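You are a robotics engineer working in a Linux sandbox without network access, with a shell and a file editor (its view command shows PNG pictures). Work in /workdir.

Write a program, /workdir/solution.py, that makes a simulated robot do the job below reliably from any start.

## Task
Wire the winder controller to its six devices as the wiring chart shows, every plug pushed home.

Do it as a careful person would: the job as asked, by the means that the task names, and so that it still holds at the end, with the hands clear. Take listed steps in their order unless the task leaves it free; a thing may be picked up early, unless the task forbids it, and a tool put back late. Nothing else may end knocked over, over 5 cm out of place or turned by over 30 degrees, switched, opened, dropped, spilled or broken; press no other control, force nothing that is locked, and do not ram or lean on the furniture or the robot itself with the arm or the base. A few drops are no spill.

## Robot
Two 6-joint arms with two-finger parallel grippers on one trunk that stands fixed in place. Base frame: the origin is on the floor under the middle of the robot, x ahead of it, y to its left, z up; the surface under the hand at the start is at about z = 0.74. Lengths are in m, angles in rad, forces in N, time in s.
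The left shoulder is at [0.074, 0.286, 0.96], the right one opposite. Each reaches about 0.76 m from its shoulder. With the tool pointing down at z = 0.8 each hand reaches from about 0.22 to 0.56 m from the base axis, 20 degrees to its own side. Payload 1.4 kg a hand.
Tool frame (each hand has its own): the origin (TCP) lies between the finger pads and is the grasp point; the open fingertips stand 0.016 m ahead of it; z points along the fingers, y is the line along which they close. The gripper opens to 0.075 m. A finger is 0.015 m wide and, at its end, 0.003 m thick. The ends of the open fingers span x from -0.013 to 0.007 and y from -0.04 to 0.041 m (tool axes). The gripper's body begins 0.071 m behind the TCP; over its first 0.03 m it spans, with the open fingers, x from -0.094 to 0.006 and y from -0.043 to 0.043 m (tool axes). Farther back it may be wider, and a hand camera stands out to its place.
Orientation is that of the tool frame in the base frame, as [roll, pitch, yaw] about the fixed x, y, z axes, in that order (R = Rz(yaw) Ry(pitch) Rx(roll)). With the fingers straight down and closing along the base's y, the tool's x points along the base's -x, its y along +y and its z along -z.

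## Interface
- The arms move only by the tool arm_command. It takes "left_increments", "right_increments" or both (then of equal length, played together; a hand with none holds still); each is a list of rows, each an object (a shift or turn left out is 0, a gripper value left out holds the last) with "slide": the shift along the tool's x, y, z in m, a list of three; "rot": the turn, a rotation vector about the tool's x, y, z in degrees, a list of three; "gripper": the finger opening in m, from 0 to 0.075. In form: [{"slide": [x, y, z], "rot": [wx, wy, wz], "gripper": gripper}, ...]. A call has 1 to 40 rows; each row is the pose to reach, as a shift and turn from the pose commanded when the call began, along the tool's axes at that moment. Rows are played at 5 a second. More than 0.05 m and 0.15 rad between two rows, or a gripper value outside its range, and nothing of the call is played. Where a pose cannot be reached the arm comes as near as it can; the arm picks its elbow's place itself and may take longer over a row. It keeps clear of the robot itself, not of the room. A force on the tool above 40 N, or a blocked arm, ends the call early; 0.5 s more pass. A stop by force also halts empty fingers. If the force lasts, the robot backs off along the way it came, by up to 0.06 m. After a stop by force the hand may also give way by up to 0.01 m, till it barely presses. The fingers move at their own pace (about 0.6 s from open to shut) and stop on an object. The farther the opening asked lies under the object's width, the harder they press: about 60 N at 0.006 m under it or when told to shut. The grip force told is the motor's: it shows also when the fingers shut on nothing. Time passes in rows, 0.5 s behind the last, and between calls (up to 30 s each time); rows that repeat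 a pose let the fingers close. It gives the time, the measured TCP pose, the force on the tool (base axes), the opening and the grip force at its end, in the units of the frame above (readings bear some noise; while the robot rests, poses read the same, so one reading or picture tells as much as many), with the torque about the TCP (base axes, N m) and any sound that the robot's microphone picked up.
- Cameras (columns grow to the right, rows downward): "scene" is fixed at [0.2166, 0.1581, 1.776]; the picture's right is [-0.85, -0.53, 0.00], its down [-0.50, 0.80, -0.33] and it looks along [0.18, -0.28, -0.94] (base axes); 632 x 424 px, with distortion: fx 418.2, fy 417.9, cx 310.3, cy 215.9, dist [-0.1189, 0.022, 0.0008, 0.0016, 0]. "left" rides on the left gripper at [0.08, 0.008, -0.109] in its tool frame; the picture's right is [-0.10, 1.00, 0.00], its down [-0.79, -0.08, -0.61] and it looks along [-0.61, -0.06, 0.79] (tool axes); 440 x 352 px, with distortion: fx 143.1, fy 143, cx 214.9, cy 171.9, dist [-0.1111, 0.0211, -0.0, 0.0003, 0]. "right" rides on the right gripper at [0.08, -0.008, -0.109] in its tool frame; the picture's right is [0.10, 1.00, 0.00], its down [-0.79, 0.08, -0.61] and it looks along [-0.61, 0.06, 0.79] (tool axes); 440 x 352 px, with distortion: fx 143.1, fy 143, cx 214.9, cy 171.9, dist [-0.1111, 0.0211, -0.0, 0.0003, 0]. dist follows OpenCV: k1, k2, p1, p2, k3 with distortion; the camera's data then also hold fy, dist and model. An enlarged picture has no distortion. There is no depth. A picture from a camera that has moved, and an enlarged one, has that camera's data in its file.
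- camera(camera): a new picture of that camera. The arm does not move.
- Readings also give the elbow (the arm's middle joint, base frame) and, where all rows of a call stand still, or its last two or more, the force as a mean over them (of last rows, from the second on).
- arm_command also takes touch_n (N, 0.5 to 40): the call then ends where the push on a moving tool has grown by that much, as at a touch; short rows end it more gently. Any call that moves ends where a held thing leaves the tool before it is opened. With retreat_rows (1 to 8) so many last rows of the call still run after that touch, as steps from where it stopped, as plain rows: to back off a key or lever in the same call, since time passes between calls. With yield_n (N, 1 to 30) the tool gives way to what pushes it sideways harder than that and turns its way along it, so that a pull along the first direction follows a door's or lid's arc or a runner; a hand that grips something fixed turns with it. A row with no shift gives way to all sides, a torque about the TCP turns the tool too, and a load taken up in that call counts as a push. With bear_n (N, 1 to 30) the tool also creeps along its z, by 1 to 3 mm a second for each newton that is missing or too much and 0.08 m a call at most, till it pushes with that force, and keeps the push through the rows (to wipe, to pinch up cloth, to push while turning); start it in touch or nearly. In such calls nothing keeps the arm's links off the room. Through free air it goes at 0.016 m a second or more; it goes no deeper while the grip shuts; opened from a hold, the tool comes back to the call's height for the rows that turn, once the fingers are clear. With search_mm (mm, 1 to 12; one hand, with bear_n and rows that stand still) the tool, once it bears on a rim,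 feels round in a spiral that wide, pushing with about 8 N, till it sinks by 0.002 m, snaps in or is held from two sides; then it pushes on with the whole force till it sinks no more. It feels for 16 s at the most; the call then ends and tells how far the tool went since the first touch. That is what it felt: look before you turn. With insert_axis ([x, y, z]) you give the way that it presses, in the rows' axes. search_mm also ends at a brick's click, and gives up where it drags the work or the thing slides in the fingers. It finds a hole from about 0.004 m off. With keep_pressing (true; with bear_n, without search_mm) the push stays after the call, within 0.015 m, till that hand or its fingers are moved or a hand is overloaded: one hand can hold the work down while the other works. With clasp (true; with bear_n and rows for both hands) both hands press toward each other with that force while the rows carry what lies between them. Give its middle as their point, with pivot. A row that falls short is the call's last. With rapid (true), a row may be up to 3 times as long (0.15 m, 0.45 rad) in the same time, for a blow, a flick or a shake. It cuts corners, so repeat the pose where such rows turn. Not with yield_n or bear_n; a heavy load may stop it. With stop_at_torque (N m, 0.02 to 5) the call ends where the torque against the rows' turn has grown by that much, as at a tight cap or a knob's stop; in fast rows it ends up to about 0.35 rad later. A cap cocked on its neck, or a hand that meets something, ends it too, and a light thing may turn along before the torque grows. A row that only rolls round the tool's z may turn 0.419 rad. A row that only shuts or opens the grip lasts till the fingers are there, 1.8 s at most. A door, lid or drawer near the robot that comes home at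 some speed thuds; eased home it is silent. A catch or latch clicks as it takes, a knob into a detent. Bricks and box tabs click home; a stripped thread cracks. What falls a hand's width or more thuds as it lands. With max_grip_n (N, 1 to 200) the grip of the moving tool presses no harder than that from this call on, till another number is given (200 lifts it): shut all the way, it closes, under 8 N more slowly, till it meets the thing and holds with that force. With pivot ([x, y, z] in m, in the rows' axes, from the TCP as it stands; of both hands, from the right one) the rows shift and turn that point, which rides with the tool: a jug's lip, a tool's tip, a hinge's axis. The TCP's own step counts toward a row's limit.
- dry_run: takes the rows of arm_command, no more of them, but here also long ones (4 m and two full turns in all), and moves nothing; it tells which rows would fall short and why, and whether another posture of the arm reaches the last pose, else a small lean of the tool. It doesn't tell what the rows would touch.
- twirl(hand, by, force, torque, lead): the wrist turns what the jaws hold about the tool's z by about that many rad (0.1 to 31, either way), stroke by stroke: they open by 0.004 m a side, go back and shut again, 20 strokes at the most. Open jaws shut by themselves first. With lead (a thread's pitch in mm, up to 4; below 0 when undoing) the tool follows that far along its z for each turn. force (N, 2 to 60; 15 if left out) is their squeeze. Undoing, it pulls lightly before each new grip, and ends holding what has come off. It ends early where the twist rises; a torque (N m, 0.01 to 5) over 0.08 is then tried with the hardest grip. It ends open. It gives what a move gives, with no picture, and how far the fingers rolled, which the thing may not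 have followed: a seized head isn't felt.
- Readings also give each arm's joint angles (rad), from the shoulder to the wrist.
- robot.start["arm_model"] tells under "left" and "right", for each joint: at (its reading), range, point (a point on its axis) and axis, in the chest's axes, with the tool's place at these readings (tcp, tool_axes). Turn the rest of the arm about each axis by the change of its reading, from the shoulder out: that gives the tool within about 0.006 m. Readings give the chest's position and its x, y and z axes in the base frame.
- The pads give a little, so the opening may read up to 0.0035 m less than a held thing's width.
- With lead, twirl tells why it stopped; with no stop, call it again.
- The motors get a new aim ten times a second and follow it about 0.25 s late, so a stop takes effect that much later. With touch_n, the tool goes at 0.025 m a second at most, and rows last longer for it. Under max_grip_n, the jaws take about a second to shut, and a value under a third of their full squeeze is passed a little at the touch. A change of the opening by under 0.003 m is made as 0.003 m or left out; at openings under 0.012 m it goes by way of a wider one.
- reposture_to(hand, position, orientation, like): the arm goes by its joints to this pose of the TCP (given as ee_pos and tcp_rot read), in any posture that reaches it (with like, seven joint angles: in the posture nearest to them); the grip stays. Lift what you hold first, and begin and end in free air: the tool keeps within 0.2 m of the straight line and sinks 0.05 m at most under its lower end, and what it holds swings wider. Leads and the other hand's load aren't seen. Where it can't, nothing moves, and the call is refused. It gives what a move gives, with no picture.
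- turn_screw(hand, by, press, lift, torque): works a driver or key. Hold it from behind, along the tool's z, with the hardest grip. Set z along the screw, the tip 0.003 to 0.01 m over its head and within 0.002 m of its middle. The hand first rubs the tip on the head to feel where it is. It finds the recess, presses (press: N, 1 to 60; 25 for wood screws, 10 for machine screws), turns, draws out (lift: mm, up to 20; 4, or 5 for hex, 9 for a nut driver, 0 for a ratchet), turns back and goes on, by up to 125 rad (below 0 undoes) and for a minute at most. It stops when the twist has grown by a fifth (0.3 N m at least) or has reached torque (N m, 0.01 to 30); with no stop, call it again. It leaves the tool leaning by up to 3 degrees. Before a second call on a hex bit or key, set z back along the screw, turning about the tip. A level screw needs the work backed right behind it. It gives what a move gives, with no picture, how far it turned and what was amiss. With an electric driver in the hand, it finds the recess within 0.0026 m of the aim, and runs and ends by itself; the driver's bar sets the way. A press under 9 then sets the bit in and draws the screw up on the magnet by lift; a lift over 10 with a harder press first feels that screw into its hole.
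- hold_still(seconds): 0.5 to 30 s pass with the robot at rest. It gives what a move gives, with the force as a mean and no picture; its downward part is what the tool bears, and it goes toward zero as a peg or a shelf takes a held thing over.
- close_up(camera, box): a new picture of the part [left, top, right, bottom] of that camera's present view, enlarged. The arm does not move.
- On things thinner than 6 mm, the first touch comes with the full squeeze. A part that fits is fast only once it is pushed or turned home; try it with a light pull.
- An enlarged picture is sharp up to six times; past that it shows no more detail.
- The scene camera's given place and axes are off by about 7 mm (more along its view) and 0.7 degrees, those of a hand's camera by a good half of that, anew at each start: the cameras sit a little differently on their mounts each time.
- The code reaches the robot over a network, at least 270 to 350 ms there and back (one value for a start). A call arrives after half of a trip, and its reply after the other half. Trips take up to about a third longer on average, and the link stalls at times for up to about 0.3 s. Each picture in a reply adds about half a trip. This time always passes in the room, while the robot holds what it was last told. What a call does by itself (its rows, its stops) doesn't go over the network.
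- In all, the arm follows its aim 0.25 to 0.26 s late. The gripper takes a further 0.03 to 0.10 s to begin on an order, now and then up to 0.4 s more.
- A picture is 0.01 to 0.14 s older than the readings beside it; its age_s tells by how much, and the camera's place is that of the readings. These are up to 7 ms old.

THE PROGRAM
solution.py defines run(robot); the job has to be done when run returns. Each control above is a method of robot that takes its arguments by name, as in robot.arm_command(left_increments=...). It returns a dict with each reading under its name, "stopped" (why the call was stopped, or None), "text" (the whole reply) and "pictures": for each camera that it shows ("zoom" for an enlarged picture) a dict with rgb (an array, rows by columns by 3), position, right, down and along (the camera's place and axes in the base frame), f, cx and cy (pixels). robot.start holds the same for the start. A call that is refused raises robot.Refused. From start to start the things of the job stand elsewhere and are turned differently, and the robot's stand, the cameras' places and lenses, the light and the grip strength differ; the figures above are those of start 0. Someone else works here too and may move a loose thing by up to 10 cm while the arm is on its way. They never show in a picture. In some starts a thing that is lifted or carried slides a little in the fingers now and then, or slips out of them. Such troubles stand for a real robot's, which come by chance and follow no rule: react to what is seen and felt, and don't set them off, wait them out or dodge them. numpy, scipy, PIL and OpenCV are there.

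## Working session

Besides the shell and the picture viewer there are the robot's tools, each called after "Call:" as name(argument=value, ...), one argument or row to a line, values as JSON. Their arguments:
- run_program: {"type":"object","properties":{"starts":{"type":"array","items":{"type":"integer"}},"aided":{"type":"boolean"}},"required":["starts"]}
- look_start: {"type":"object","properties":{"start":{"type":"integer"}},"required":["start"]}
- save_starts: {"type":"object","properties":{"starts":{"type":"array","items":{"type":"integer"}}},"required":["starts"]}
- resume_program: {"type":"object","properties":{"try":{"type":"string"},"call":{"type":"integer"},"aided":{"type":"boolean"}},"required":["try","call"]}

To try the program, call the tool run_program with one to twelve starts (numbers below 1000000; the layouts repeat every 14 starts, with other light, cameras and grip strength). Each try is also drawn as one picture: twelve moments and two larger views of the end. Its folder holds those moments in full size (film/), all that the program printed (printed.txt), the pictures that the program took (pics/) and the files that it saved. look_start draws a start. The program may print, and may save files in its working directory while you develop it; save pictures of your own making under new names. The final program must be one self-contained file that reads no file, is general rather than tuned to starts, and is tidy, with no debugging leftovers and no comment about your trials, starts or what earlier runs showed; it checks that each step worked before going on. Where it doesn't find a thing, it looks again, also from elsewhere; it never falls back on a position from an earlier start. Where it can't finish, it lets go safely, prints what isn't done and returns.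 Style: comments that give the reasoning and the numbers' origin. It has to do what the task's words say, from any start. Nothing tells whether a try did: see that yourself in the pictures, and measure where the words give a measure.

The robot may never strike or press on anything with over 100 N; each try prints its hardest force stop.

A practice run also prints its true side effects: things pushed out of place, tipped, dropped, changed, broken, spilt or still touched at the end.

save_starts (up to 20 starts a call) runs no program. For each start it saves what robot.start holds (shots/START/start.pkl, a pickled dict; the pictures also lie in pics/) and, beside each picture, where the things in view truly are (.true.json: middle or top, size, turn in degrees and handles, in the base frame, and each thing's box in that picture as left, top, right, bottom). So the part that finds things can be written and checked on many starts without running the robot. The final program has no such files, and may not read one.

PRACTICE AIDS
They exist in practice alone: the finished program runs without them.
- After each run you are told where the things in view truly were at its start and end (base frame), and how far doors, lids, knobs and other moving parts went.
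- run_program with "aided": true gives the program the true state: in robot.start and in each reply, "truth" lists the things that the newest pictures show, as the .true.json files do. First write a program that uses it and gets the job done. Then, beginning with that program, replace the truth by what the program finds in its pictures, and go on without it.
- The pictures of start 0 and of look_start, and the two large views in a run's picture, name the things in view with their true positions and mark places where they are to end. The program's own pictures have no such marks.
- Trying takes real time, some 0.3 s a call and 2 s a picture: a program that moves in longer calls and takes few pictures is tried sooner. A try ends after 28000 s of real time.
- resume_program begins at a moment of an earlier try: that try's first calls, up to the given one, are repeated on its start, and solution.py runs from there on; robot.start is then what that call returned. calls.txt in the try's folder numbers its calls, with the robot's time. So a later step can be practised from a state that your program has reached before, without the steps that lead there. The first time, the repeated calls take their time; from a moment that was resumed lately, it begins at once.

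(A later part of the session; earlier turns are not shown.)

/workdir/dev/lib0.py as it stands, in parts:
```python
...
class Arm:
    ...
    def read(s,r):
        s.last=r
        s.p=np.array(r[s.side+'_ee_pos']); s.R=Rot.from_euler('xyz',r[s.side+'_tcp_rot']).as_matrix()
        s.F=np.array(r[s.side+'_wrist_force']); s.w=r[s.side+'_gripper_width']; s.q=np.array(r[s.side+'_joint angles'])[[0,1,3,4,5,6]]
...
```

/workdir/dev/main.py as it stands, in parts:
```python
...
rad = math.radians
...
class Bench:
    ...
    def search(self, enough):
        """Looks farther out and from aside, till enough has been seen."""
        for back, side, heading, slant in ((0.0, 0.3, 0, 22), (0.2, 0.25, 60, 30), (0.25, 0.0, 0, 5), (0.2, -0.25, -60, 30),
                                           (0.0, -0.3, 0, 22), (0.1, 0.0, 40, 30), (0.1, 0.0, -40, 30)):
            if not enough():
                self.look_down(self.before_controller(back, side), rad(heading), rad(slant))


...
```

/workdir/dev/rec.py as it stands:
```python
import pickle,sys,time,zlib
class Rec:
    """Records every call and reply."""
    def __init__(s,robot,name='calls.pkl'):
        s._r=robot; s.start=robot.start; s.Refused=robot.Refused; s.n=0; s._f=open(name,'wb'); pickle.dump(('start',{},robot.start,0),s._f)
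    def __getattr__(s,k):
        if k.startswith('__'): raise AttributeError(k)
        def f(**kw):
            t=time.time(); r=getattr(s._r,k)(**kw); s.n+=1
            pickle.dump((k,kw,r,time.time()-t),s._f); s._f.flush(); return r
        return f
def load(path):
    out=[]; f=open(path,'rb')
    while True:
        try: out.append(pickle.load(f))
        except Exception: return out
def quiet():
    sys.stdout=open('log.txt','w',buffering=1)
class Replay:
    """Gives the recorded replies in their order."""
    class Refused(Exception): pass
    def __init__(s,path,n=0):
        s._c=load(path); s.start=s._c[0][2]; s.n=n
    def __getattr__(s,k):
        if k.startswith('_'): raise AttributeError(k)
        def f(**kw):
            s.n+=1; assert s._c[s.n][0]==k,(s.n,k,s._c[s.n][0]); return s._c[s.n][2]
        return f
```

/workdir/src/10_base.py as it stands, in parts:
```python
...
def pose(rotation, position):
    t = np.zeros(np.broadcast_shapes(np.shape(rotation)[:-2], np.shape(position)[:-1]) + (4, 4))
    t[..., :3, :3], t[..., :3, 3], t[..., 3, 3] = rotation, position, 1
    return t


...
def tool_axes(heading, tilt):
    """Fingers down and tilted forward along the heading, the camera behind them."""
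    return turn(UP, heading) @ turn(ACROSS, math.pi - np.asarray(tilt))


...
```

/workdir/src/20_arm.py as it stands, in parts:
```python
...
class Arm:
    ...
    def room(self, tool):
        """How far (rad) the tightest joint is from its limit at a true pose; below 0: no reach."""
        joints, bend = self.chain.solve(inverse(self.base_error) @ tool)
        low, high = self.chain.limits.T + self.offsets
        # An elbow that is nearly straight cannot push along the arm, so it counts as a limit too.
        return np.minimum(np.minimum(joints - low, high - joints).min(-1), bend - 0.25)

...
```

View /workdir/v/m.png

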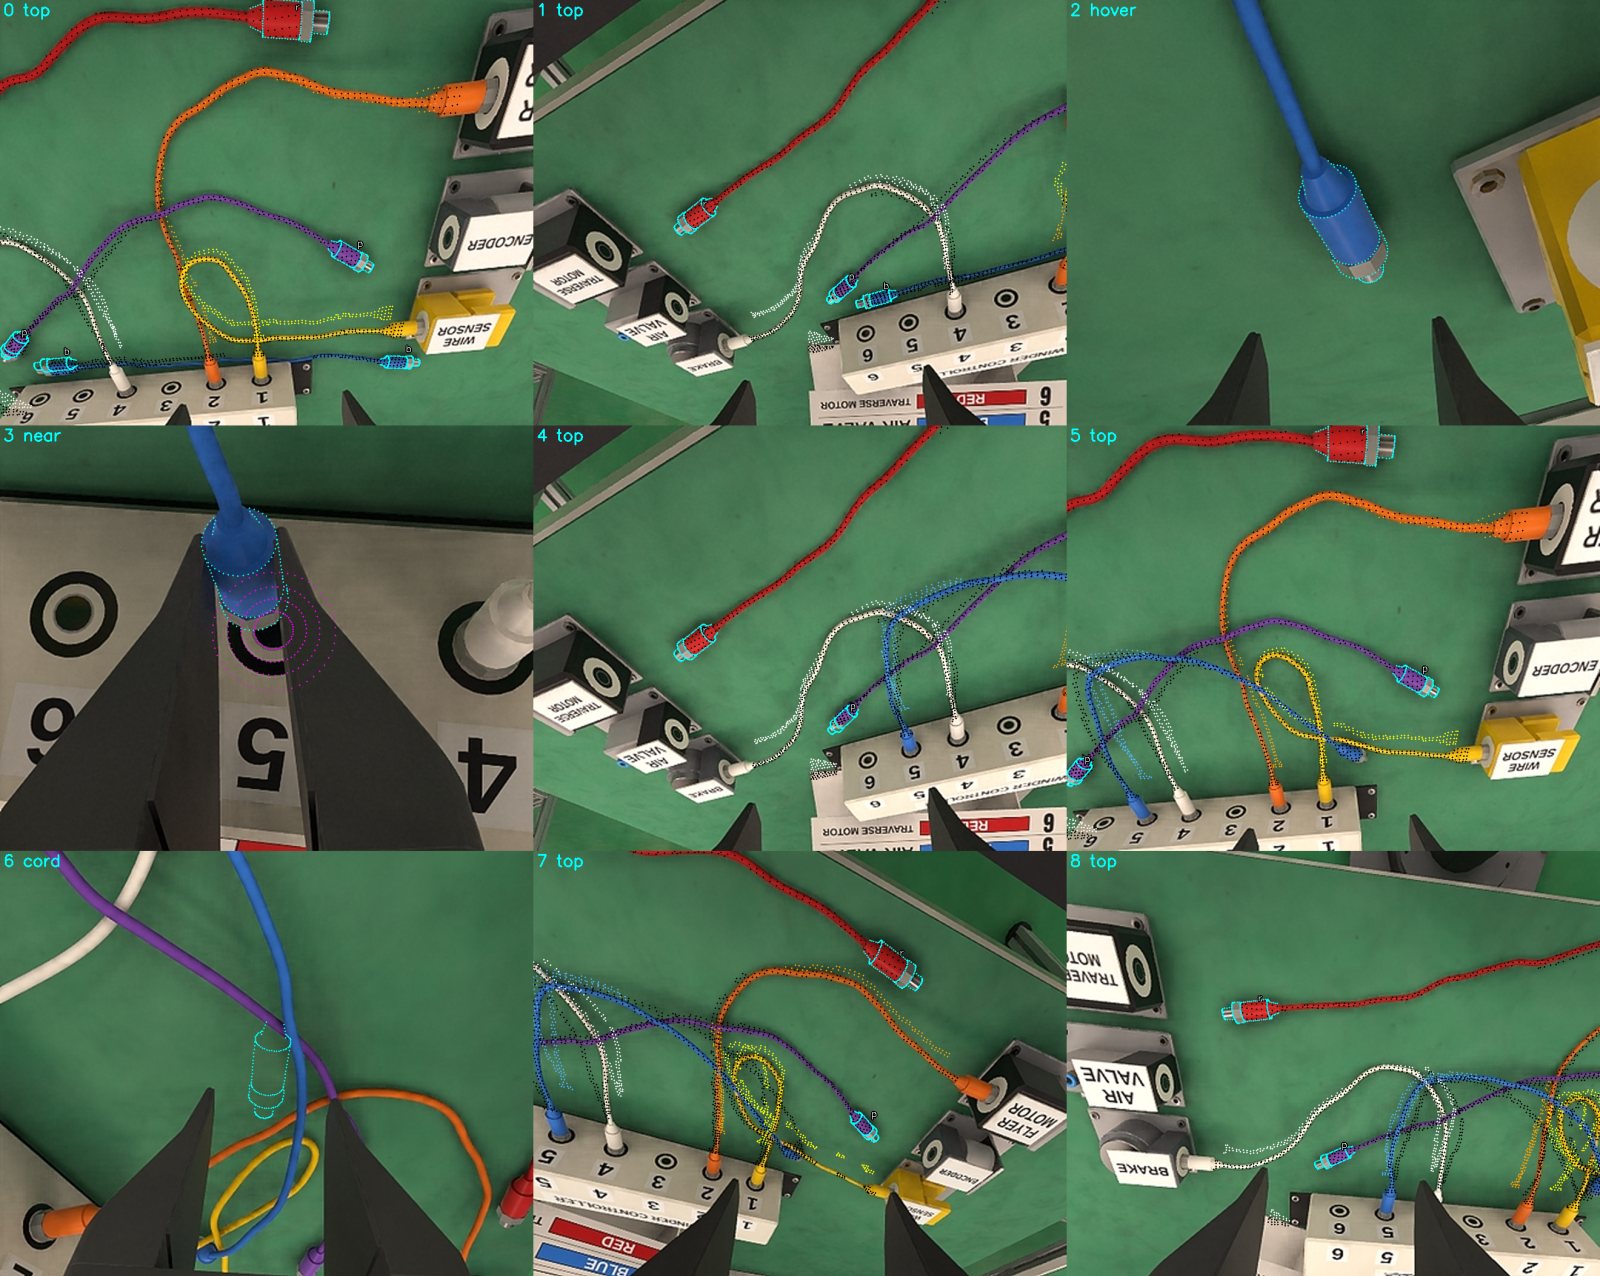

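```bash
cd /workdir; python - <<'E'
import re,glob,numpy as np
rows=[]
for f in sorted(glob.glob('runs/02[2-9]*/log.txt')):
    L=open(f).read().splitlines()
    for i,l in enumerate(L):
        if 'before: tip' in l and 'drive' in L[i+1]:
            v=lambda s:np.array(re.search(r'tip \[(.*?)\]',s)[1].split(),float)
            b,d=v(l),v(L[i+1]); rows.append((np.hypot(*b[1:]),b,d,'snap' in L[i+1],f[5:16]))
for r in sorted(rows,key=lambda r:r[0]): print(f'{r[0]:.1f}',r[1],'->',r[2],'SNAP' if r[3] else 'in' if r[2][0]>7 else '   ----- FAIL',r[4])
E
cd dev; python - <<'E'
from devrun import *
J=ck.load('/workdir/runs/024_start17/s7.ck',None); arm=J.left
for tilt in (60,80,100,120):
    print(tilt)
    for z in (1.25,1.3,1.35,1.4,1.45,1.5):
        print(z,np.round([float(arm.room(pose(tool_axes(0.0,rad(tilt)),[0.074+r,0.286,z]))) for r in np.arange(0.15,0.66,0.05)],2))
E
```

```text
0.1 [-4.2 -0.1 -0.1] -> [9.4 0.2 0.8] SNAP 023_start18
0.4 [-4.   0.4 -0.2] -> [14.2 -1.4 -0.5] SNAP 024_start17
0.7 [-2.4  0.6  0.4] -> [12.5 -0.8 -0.2] SNAP 023_start15
0.7 [0.5 0.4 0.6] -> [ 2.4 -2.4  2.1]    ----- FAIL 028_start24
0.8 [-1.7  0.7 -0.3] -> [12.8  1.2  0.5] SNAP 029_start17
0.8 [-2.7  0.7 -0.4] -> [10.8  0.5  0.4] SNAP 024_start24
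0.9 [-2.9  0.4 -0.8] -> [11.8  0.4  0.5] SNAP 023_start15
0.9 [-4.  -0.7  0.6] -> [4.5 1.9 1. ]    ----- FAIL 024_start17
0.9 [-2.7 -0.9 -0.2] -> [12.9  0.4 -0.1] SNAP 024_start24
1.0 [-2.4  0.8 -0.6] -> [11.7  0.5  0.2] SNAP 024_start17
1.1 [-3.1 -0.  -1.1] -> [12.2  0.4  0.9] SNAP 024_start24
1.4 [-2.9  0.8 -1.1] -> [12.4  0.3  0.7] SNAP 023_start15
1.4 [-2.3 -1.1 -0.9] -> [11.   0.5  0.7] SNAP 024_start17
1.4 [-3.1 -0.6 -1.3] -> [12.7  0.6  0.1] SNAP 023_start18
1.7 [-2.7 -1.2 -1.2] -> [14.1 -2.3  1. ] SNAP 023_start18
1.7 [-2.5  0.6  1.6] -> [11.5  0.4  0.1] SNAP 023_start15
1.7 [-1.9 -0.6 -1.6] -> [10.8  0.2  0.8] in 023_start15
1.8 [-3.2 -1.8  0. ] -> [11.4  0.4  0. ] SNAP 023_start15
1.9 [-2.5 -0.8  1.7] -> [16.2  0.9  0.6] SNAP 024_start17
1.9 [-3.8  1.3 -1.4] -> [13.3 -0.7 -0.7] SNAP 023_start15
1.9 [-0.7  1.1  1.6] -> [15.5 -1.  -0.4] SNAP 023_start18
2.0 [-2.2 -0.6 -1.9] -> [12.2  0.7 -0.2] SNAP 024_start24
2.0 [-1.9  1.9  0.7] -> [12.4 -0.8  0.5] SNAP 024_start17
2.1 [-3.9 -0.8 -1.9] -> [12.3  0.9  1.1] SNAP 024_start24
2.1 [-3.2 -1.2 -1.7] -> [10.8  0.5  0.2] SNAP 024_start17
2.1 [-2.1  1.3 -1.7] -> [11.   1.1  0.8] in 024_start24
2.2 [-3.1  0.5 -2.1] -> [12.4  0.1 -0.1] SNAP 023_start15
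2.2 [-1.   1.2 -1.8] -> [13.7  0.2  0.3] SNAP 023_start18
2.2 [-2.4 -0.1 -2.2] -> [14.7 -0.1  1.1] SNAP 023_start18
2.2 [-3.4  2.2 -0.2] -> [9.6 0.4 3. ] SNAP 023_start15
2.3 [-2.2 -1.1  2. ] -> [ 5.9 -2.6  2.2]    ----- FAIL 023_start18
2.4 [-3.1 -0.4 -2.4] -> [12.7  0.9  1.4] SNAP 023_start15
2.6 [-1.4 -1.5 -2.1] -> [13.5 -1.8 -0.3] SNAP 023_start18
2.6 [-3.8 -1.  -2.4] -> [9.6 0.8 0.5] in 028_start24
2.6 [-4.4  0.4 -2.6] -> [12.9 -0.4 -0. ] SNAP 028_start24
2.7 [-3.6 -1.2 -2.4] -> [12.4  0.1  0.2] SNAP 024_start24
2.8 [-3.9 -0.6 -2.7] -> [11.3  0.3  0.9] in 023_start15
2.9 [-3.8 -1.2  2.6] -> [ 5.3 -2.   0.7]    ----- FAIL 024_start17
3.0 [-3.4  1.1 -2.8] -> [12.1  1.8 -0.4] SNAP 024_start24
3.0 [-4.2  0.5 -3. ] -> [-0.9  1.4 -1. ]    ----- FAIL 023_start15
3.2 [-3.9 -0.3 -3.2] -> [15.1 -1.6 -0.5] SNAP 024_start17
3.2 [-3.9  0.4 -3.2] -> [15.9 10.7  2.5] in 024_start17
3.3 [-2.5  1.8 -2.8] -> [12.2 -0.1 -0.3] SNAP 024_start24
3.4 [-3.5 -0.1 -3.4] -> [14.7  0.   2.1] SNAP 023_start15
3.4 [-5.5 -0.4 -3.4] -> [9.5 0.3 1.2] in 024_start24
3.5 [-1.2 -0.6 -3.4] -> [15.5  1.   0.5] SNAP 023_start18
3.6 [-3.8  3.6  0.5] -> [13.8 -1.   0.9] SNAP 023_start18
4.7 [-3.9 -0.6 -4.7] -> [12.   0.2  2.2] in 023_start18
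5.0 [-2.6 -3.4 -3.6] -> [4.5 2.1 4.8]    ----- FAIL 023_start18
5.3 [-4.6  0.2 -5.3] -> [3.7 4.6 1.7]    ----- FAIL 024_start17
5.6 [-4.8  1.9 -5.3] -> [15.8  0.4  0.5] SNAP 024_start17
5.8 [-5.4 -1.9 -5.5] -> [8.5 0.3 3.4] in 023_start18
8.3 [-2.3 -2.7  7.8] -> [3.4 2.8 4.6]    ----- FAIL 024_start17
8.4 [-5.8 -2.7 -8. ] -> [14.6 -1.1  0.4] SNAP 023_start18
8.5 [-2.4 -3.9  7.5] -> [3.6 5.2 6.7]    ----- FAIL 024_start17
8.6 [-4.2 -2.1  8.3] -> [ 3.8 -0.8  2.9]    ----- FAIL 024_start17
60
1.25 [ 0.11  0.24  0.34  0.41  0.44  0.33 -0.27 -0.48 -0.73 -1.02 -1.35]
1.3 [-0.15 -0.02  0.05  0.06 -0.31 -0.44 -0.62 -0.83 -1.09 -1.38 -1.7 ]
1.35 [-0.52 -0.51 -0.53 -0.6  -0.7  -0.84 -1.01 -1.23 -1.48 -1.77 -2.09]
1.4 [-0.96 -0.94 -0.96 -1.03 -1.13 -1.27 -1.44 -1.66 -1.91 -2.2  -2.52]
1.45 [-1.42 -1.41 -1.43 -1.49 -1.6  -1.73 -1.91 -2.13 -2.38 -2.67 -2.99]
1.5 [-1.93 -1.91 -1.94 -2.   -2.1  -2.24 -2.42 -2.63 -2.88 -3.17 -3.5 ]
80
1.25 [ 0.51  0.73  0.86  0.98  1.07  1.05  0.9   0.69  0.38 -0.32 -0.61]
1.3 [ 0.38  0.58  0.7   0.8   0.84  0.72  0.53  0.22 -0.36 -0.62 -0.91]
1.35 [ 0.18  0.38  0.49  0.51  0.4   0.19 -0.3  -0.48 -0.7  -0.96 -1.25]
1.4 [-0.39 -0.33 -0.32 -0.35 -0.42 -0.53 -0.67 -0.85 -1.07 -1.33 -1.63]
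1.45 [-0.81 -0.74 -0.73 -0.76 -0.83 -0.94 -1.09 -1.27 -1.49 -1.74 -2.04]
1.5 [-1.26 -1.19 -1.18 -1.22 -1.28 -1.39 -1.54 -1.72 -1.94 -2.19 -2.49]
100
1.25 [0.1  0.46 0.62 0.8  0.96 1.05 1.19 1.21 0.99 0.72 0.3 ]
1.3 [ 0.11  0.6   0.73  0.89  1.05  1.23  1.14  0.96  0.73  0.38 -0.34]
1.35 [ 0.13  0.74  0.86  1.    1.09  0.99  0.85  0.64  0.33 -0.33 -0.61]
1.4 [ 0.16  0.83  0.84  0.82  0.75  0.63  0.44  0.1  -0.4  -0.64 -0.93]
1.45 [ 0.2   0.35  0.38  0.34  0.22 -0.08 -0.37 -0.54 -0.75 -0.99 -1.28]
1.5 [-0.27 -0.46 -0.45 -0.47 -0.53 -0.62 -0.76 -0.93 -1.14 -1.38 -1.66]
120
1.25 [0.19 0.29 0.5  0.54 0.63 0.59 0.54 0.54 0.57 0.64 0.65]
1.3 [0.31 0.42 0.6  0.76 0.83 0.79 0.74 0.74 0.77 0.79 0.39]
1.35 [ 0.43  0.54  0.7   0.87  1.06  0.98  0.94  0.94  0.84  0.52 -0.26]
1.4 [ 0.56  0.68  0.81  0.96  1.13  1.15  1.    0.81  0.53  0.   -0.51]
1.45 [ 0.61  0.83  0.95  1.04  0.96  0.85  0.68  0.43 -0.2  -0.51 -0.8 ]
1.5 [ 0.63  0.71  0.71  0.67  0.58  0.43  0.14 -0.36 -0.57 -0.83 -1.12]
```

```bash
cd /workdir; ls; wc -l src/*.py; cat dev/build.sh; cat dev/full.py; nproc; free -g
```

```text
dev
pics
runs
shots
solution.py
src
src_v1
src_v2
src_v3
src_v4
src_v5
src_v6
start0
v
   243 src/10_base.py
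   202 src/20_arm.py
    96 src/30_rings.py
   101 src/35_cell.py
   228 src/40_plugs.py
    70 src/45_cords.py
   108 src/47_chart.py
   186 src/50_space.py
   238 src/60_bench.py
   278 src/70_hands.py
   221 src/80_job.py
   146 src/90_run.py
  2117 total
#!/bin/sh
cd /workdir; python - <<'PY'
import glob
parts=[open(f).read().strip('\n') for f in sorted(glob.glob('src/*.py'))]
s='\n\n\n'.join(parts)+'\n'
open('dev/main.py','w').write(s)
open('dev/final.py','w').write(''.join(l for l in s.splitlines(True) if not l.rstrip().endswith('# dbg')))
PY
import sys
sys.path.insert(0,'/workdir/dev')
from devrun import *
def run(robot):
    robot=rec.Rec(robot); rec.quiet()
    J=Job(robot); J.work(); ck.save(J,'end')
    print('wiring right' if J.wiring==WIRING else ('WIRING WRONG',J.wiring))
2
               total        used        free      shared  buff/cache   available
Mem:               3           0           2           0           1           3
Swap:              0           0           0
```

```bash
cd /workdir; cat src/70_hands.py
```

```text
# ---- Handling a lead -----------------------------------------------------------------------
PIN_LENGTH = PIN_TIP - NUT_FRONT
PLUG_WIDTH = 0.0135, 0.0165                        # the 16 mm barrel reads 15; a cord caught beside it adds 2.5
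CORD_WIDTH = 0.001, 0.0055                         # the pads give, so the 4.4 mm cord reads less
IN_HAND_SPREAD = np.array([0.004, 0.0007, 0.002, 0.1, 0.03])     # flat pads leave a plug free in their plane only
TWISTS = np.radians([0, 6, 12, 6, 0, -6, -12, -6])
BEFORE_FACE = -0.008                               # from here the camera sees both the pin and the hole
# Limits of the depth as read: a canted pin wedges at 4 to 6 mm, and one that is short of its catch is 8 mm in.
ON_RIM, WEDGED, HOME = 0.0025, 0.007, 0.0098
BESIDE_HOLE = 0.0045                               # a pin in the hole reads at most 3 mm off its axis
# How far a plug may seem to stand out: half way to one short of its catch, or less if it was not heard to snap in.
MOST_OUT, MOST_OUT_UNHEARD = 0.002, 0.001
HELD_BACK = 0.025                                  # a pull of 8 N holds the hand back this far; a free one errs by 10 mm
# Ways to draw a lead off the controller before it is lifted: distances before the face, and heights over the bench.
# Lifted at the wall, it would jam under the seated plugs; behind it, in the crack under the housing.
OFF_THE_FRONT = (0.2, 0.1), (0.22, 0.3)
OFF_THE_BACK = (-0.2, 0.035), (-0.2, 0.04), (-0.2, 0.045), (-0.13, 0.15), (-0.1, 0.25)


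class Push:
    """A held plug on its way into a socket. Depths are those of the pin's tip inside the face.

    A cant of two degrees jams the pin against any push that the arm can give. The soft wrist tips by
    that much for each 7 mm that its aim lies beyond the pin, so the aim only ever sweeps up from
    behind, while the force comes from winding up the joints. Twisting to and fro frees the rest.
    """

    def __init__(self, arm, socket, held, roll):
        self.arm, self.socket, self.held, self.roll = arm, socket, held, roll

    def tool_at(self, depth, twist=0.0):
        return seat(self.socket) @ back_by(PIN_LENGTH - np.asarray(depth)) @ rolled(self.roll + twist) @ inverse(self.held)

    @property
    def tip(self):
        return carry(inverse(self.socket) @ self.arm.tool @ self.held, PIN_TIP * AHEAD)

    @property
    def depth(self):
        """As the motors read it, which is too deep by 0.4 mm for each newton of push."""
        return self.tip[0]

    def past(self, depth):
        """Whether the pin is that deep in the hole, and has not merely slid along the face."""
        return self.depth > depth and norm(self.tip[1:]) < BESIDE_HOLE

    def bear(self, depths, forces=0.0, twisting=False):
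        """Adds rows that aim at these depths and bear along the socket with these forces."""
        depths, forces = np.broadcast_arrays(depths, forces)
        free = twisting * TWISTS[self.arm.room(self.tool_at(ON_RIM, TWISTS)) > 0.02]
        twists = np.clip(np.resize(TWISTS, len(depths)), free.min(initial=0), free.max(initial=0))
        path = self.arm.solve(self.tool_at(depths, twists))
        self.arm.add(path, winding=self.arm.winding(path, self.held[:3, 3], np.outer(forces, self.socket[:3, 0])))

    def enter(self):
        """Takes bearings just before the face till the pin is within the chamfer, then sets it in with a light push."""
        for depths in ([-0.005, -0.003], *3 * [[-0.003, -0.003]]):
            self.bear(depths)
            self.arm.play()
            STATE(self, "before")  # dbg
            self.arm.take_bearings()
            if norm(self.tip[1:]) < 0.0028:
                break
        self.bear([-0.0005, 0.0015, 0.0015])
        self.bear(np.linspace(0.001, 0.003, 9), np.minimum(np.arange(3, 12), 8), twisting=True)

    def drive(self, depth):
        """Pushes on from a depth, ever harder; tells whether the plug was heard to snap in."""
        for force, least in ((24, ON_RIM), (29, WEDGED), (33, HOME)):      # the robot stops at 40 N
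            end = np.clip(depth + 0.002, 0.01, PIN_LENGTH)
            self.bear(np.linspace(depth, end, 13), force * np.minimum(np.linspace(0.45, 1.4, 13), 1), twisting=True)
            self.bear([end, end], [10, 3])         # eased off, the depth reads true
            self.arm.play()
            STATE(self, f"drive {force}")  # dbg
            if "snap" in self.arm.heard or not self.past(least):
                break
            depth = self.depth - 0.002
        return "snap" in self.arm.heard

    def withdraw(self):
        """Draws the pin out, pulling harder as long as it sticks; tells whether it came."""
        for force in (2, 6, 12):
            self.bear([self.depth - 0.003], np.linspace(0, -force, 9), twisting=True)
            self.arm.play()
            STATE(self, f"pull {force}")  # dbg
            if self.depth < -0.002:
                self.arm.take_bearings()
                return True
        return False


class Hands(Bench):
    """Taking, laying and plugging in. Each of these checks itself, and raises Trouble if it didn't work."""

    def pinch(self, arm, tool, grasp, narrow, widths, up=UP):
        """Goes down to a grasp's pose and shuts the fingers."""
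        # The fingers narrow while their tips are still above any cord that lies alongside, so as not to catch it.
        above = shifted(tool, max(0.0, grasp.depth - 0.001) * up)
        arm.follow([shifted(tool, 0.02 * up), above, above], grasp.opening, step=0.01)
        arm.play()
        short = (arm.tool - above)[:3, 3] @ up
        if short < 0.005:
            arm.grip(narrow)
            arm.follow([shifted(tool, -0.001 * up)] * 3)
            arm.grip(0.0)
            arm.play()
        print("  down", np.round((arm.tool - tool)[:3, 3] * 1000, 1), f"short {short * 1000:.1f} width {arm.width * 1000:.1f}", arm.hitch or "")  # dbg
        if not widths[0] < arm.width < widths[1]:
            DEBUG(arm.look(tool[:3, 3], 2), "bad grip")  # dbg
            self.let_go(arm, up)
            raise Trouble("the fingers were held up" if short >= 0.005 else "the fingers shut on the wrong thing")

    def take_plug(self, arm, colour, plug, grasp):
        """Picks a plug up and gives its frame in the tool's."""
        self.travel(arm, shifted(plug @ grasp.take, HOVER), 0.045)
        view = arm.look(plug[:3, 3], 3.5)
        self.note_plugs(view)
        DEBUG(view, "hover", plug=(view.plugs[colour] or [plug])[0])  # dbg
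        near = [other for other in view.plugs[colour] if alike(plug, other)]
        if not near:
            raise Trouble(f"the {colour} plug is no longer where it was seen")
        print("  plug", np.round(near[0][:3, 3] * 1000, 1), "moved", np.round((near[0] - plug)[:3, 3] * 1000, 1))  # dbg
        self.pinch(arm, near[0] @ grasp.take, grasp, 2 * BARREL_RADIUS + 0.002, PLUG_WIDTH)
        arm.follow([shifted(arm.end, HOVER)], step=0.02)
        self.lying[colour] = [other for other in self.lying[colour] if other is not near[0]]
        return inverse(grasp.hold)

    def take_cord(self, arm, colour, stretch, grasp):
        """Picks a cord up at a straight stretch."""
        self.travel(arm, shifted(stretch @ grasp.take, HOVER), 0.045)
        view = arm.look(stretch[:3, 3], 2.5)
        DEBUG(view, "cord", plug=stretch)  # dbg
        seen = straight_stretch(cord_points(view, colour, self.hidden(view)), stretch[:3, 3])
        if seen is None or abs(seen[:3, 0] @ stretch[:3, 0]) < 0.9:
            raise Trouble(f"the {colour} cord is no longer where it was seen")
        self.pinch(arm, shifted(stretch, seen[:3, 3] - stretch[:3, 3]) @ grasp.take, grasp, 0.013, CORD_WIDTH)
        arm.follow([shifted(arm.end, HOVER)], step=0.02)

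    @staticmethod
    def held_plug(view, colour, held):
        """How a plug truly lies in the fingers: its frame in the tool's, and the share of its edges that bear this out."""
        if view.width < PLUG_WIDTH[0]:
            raise Trouble(f"the {colour} plug slipped out of the fingers")
        expected = view.tool @ held
        plug, share = fit_plug(view, expected, expected, IN_HAND_SPREAD)
        if share < 0.75:                           # it may have slid or tipped, farther than a fit reaches
            slides = np.array(list(itertools.product(np.arange(-0.016, 0.0161, 0.002), [0], np.arange(-0.008, 0.0081, 0.002))))
            plugs = (expected @ pose(turn(ACROSS, np.radians(np.arange(-60, 61, 6)))[:, None], slides)).reshape(-1, 4, 4)
            starts = plugs[np.argsort(-plug_likeness(view, colour, plugs))[:24:3]]
            other, more = max((fit_plug(view, start, start, IN_HAND_SPREAD) for start in starts), key=lambda fit: fit[1])
            if more > max(0.7, share + 0.1):
                plug, share = other, more
            print(f"  other fit {more:.2f}")  # dbg
        moved = inverse(expected) @ plug  # dbg
        print("  in hand", np.round(moved[:3, 3] * 1000, 1), np.round(np.degrees(turn_vector(moved[:3, :3])), 1), f"{share:.2f}", view.width)  # dbg
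        return inverse(view.tool) @ plug, share

    @staticmethod
    def let_go(arm, way):
        """Opens the fingers with no load on them, and draws the hand back."""
        arm.follow([arm.end] * 2)
        arm.grip(0.028)
        arm.follow([shifted(arm.end, 0.045 * way)], step=0.02)

    def put_down(self, arm, held, plug, tether=None):
        """Lays the held plug on the bench and lets go of it."""
        tool = plug @ inverse(held)
        self.travel(arm, shifted(tool, HOVER), held=held, tether=tether)
        arm.follow([shifted(tool, 0.002 * UP)], step=0.015)
        self.let_go(arm, UP)
        arm.arrive()

    def move_lead(self, arm, tool, held, tether, step):
        """Takes a held lead as near to a pose as the arm and the tether allow; a pose that has no room is left out."""
        tool, cost = eased(arm, tool, tether)
        print("  lay", np.round(tool[:3, 3], 3), f"{cost:.1f}") if cost else None  # dbg
        if cost < 50 and self.fixed().clearance(tool, hand_points(arm, arm.width)) > 0.01:
            self.travel(arm, tool, held=held, tether=tether, step=step)

    def draw_out(self, arm, colour, length, top, held, tether):
        """Lifts a lead out from under other cords till it hangs, and on to the top pose. One that is caught is
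        slackened and pulled from elsewhere, and in the end put back."""
        start, to_controller = arm.end, inverse(self.cell.row_frame("controller"))
        beyond, side, _ = carry(to_controller, start[:3, 3])
        cord = carry(to_controller, self.cords[colour])
        at_wall = ((cord[:, 0] > -0.06) & (np.abs(cord[:, 1]) < 0.22)).any()
        way = OFF_THE_BACK if beyond > 0.04 else OFF_THE_FRONT
        pulls = [(way if at_wall or beyond > 0.04 else (), side), (way, side + math.copysign(0.12, side)), (OFF_THE_FRONT, -side / 2)]
        for way, side in [((), side)] if tether else pulls:
            tool = start
            for back, height in way:
                tool = pose(start[:3, :3], flat(self.before_controller(back, side)) + (BENCH_Z + min(height, length)) * UP)
                self.move_lead(arm, tool, held, tether, 0.025)
            for tool, step in ((hoisted(arm, tool, tool[:3, 3], length), 0.04), (top, 0.025)):
                self.move_lead(arm, tool, held, tether, step)
                aim = arm.end
                free = arm.play() and gap(arm.tool, aim)[0] < HELD_BACK
                print("  hoist", np.round(aim[:3, 3], 3), np.round((arm.tool - aim)[:3, 3] * 1000), arm.force, arm.width, arm.hitch or "")  # dbg
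                if not free:
                    break
            else:
                return
        self.travel(arm, start, held=held)
        arm.follow([shifted(start, -0.6 * HOVER)])
        self.let_go(arm, UP)
        arm.arrive()
        raise Caught(f"the {colour} lead is caught")

    def lay(self, arm, colour, length, spot, end, held, tether=None):
        """Draws a lead out, and lays it down on top of the others.

        The plug at that length from the hand lands on the spot; the hand ends at the end pose.
        """
        top = hoisted(arm, end, spot, length)
        self.draw_out(arm, colour, length, top, held, tether)
        # A hand that sinks as fast as it moves off leaves the lead straight, and neither drags nor pushes its plug.
        away = flat(end[:3, 3] - spot)
        sunk = min(0.6 * length, norm(away))
        share = min(1.0, (sunk + 0.05) / (top[2, 3] - end[2, 3]))
        halfway = pose(between(top, end, share)[:3, :3], flat(spot) + sunk * unit(away) + (BENCH_Z + length - sunk) * UP)
        self.move_lead(arm, shifted(top, -0.045 * UP), held, tether, 0.015)
        self.move_lead(arm, halfway, held, tether, 0.035)
        self.travel(arm, end, held=held, tether=tether, step=0.035)

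    def insert(self, arm, colour, name, held, tether):
        """Pushes the held plug home and lets go of it."""
        push = Push(arm, self.socket(name), held, push_cost(arm, self.socket(name), inverse(held), self.fixed())[1])
        self.travel(arm, push.tool_at(PIN_LENGTH - LEAD_IN), held=held, tether=tether)
        for _ in range(4):
            arm.follow([push.tool_at(BEFORE_FACE)], step=0.0125)
            view = arm.look(push.socket[:3, 3], 4)
            if gap(view.tool, push.tool_at(BEFORE_FACE))[0] > HELD_BACK + 0.01:
                raise Caught(f"the {colour} lead does not reach its socket")
            push.held, share = self.held_plug(view, colour, push.held)
            seen, score = fit_socket(view, name[0], push.socket, view.tool @ push.held)
            print("  socket", np.round((inverse(push.socket) @ seen)[:3, 3] * 1000, 1), f"{score:.2f}", "depth", round(push.depth * 1000, 1))  # dbg
            DEBUG(view, "near", plug=view.tool @ push.held, socket=seen)  # dbg
            if score > 0.7:
                push.socket = seen
            elif share < 0.6:
                raise Trouble(f"the {colour} plug has shifted in the fingers")
            home = push.tool_at(PIN_LENGTH)
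            if min(arm.room(home), self.fixed().clearance(home, hand_points(arm, arm.width))) < 0:
                raise Trouble(f"the {colour} plug cannot be pushed home as it is held")
            # After a large correction the pin's place is looked at once more.
            if gap(view.tool, push.tool_at(BEFORE_FACE))[1] > rad(6):
                continue
            push.enter()
            snapped = push.drive(0.001)
            if snapped or push.past(HOME) or not push.withdraw():
                self.seated[name] = colour
                if not snapped:
                    self.unsure[name] = MOST_OUT_UNHEARD
                return self.leave(push)
            # With a run-up, every joint has taken up its friction by the time of the next look.
            arm.follow([push.tool_at(-0.024)], step=0.01)
        raise Trouble(f"the {colour} plug did not go home")

    def leave(self, push):
        """Takes the load off a plug that is in its socket, and lets go of it."""
        push.bear([min(push.depth + 0.001, PIN_LENGTH)])
        self.let_go(push.arm, -push.arm.end[:3, 2])

    def push_again(self, arm, name, grasp, out):
        """Takes hold of a plug that stands so far out of its socket, and pushes it home."""
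        roll = push_cost(arm, self.socket(name), grasp.hold, self.fixed())[1]
        plug = seat(self.socket(name)) @ back_by(out)
        up = (plug @ rolled(roll))[:3, 2]
        self.travel(arm, shifted(plug @ rolled(roll) @ grasp.hold, 0.04 * up), 0.045)
        view = arm.look(plug[:3, 3], 3.5)
        seen, score = fit_socket(view, name[0], self.socket(name), plug)
        DEBUG(view, "again", plug=plug, socket=seen)  # dbg
        socket = seen if score > 0.7 else self.socket(name)
        plug = seat(socket) @ back_by(out) @ rolled(roll)
        self.pinch(arm, plug @ grasp.hold, grasp, 2 * BARREL_RADIUS + 0.002, PLUG_WIDTH, up)
        push = Push(arm, socket, inverse(arm.tool) @ plug, roll)
        push.drive(PIN_LENGTH - out - 0.002)
        self.leave(push)
```

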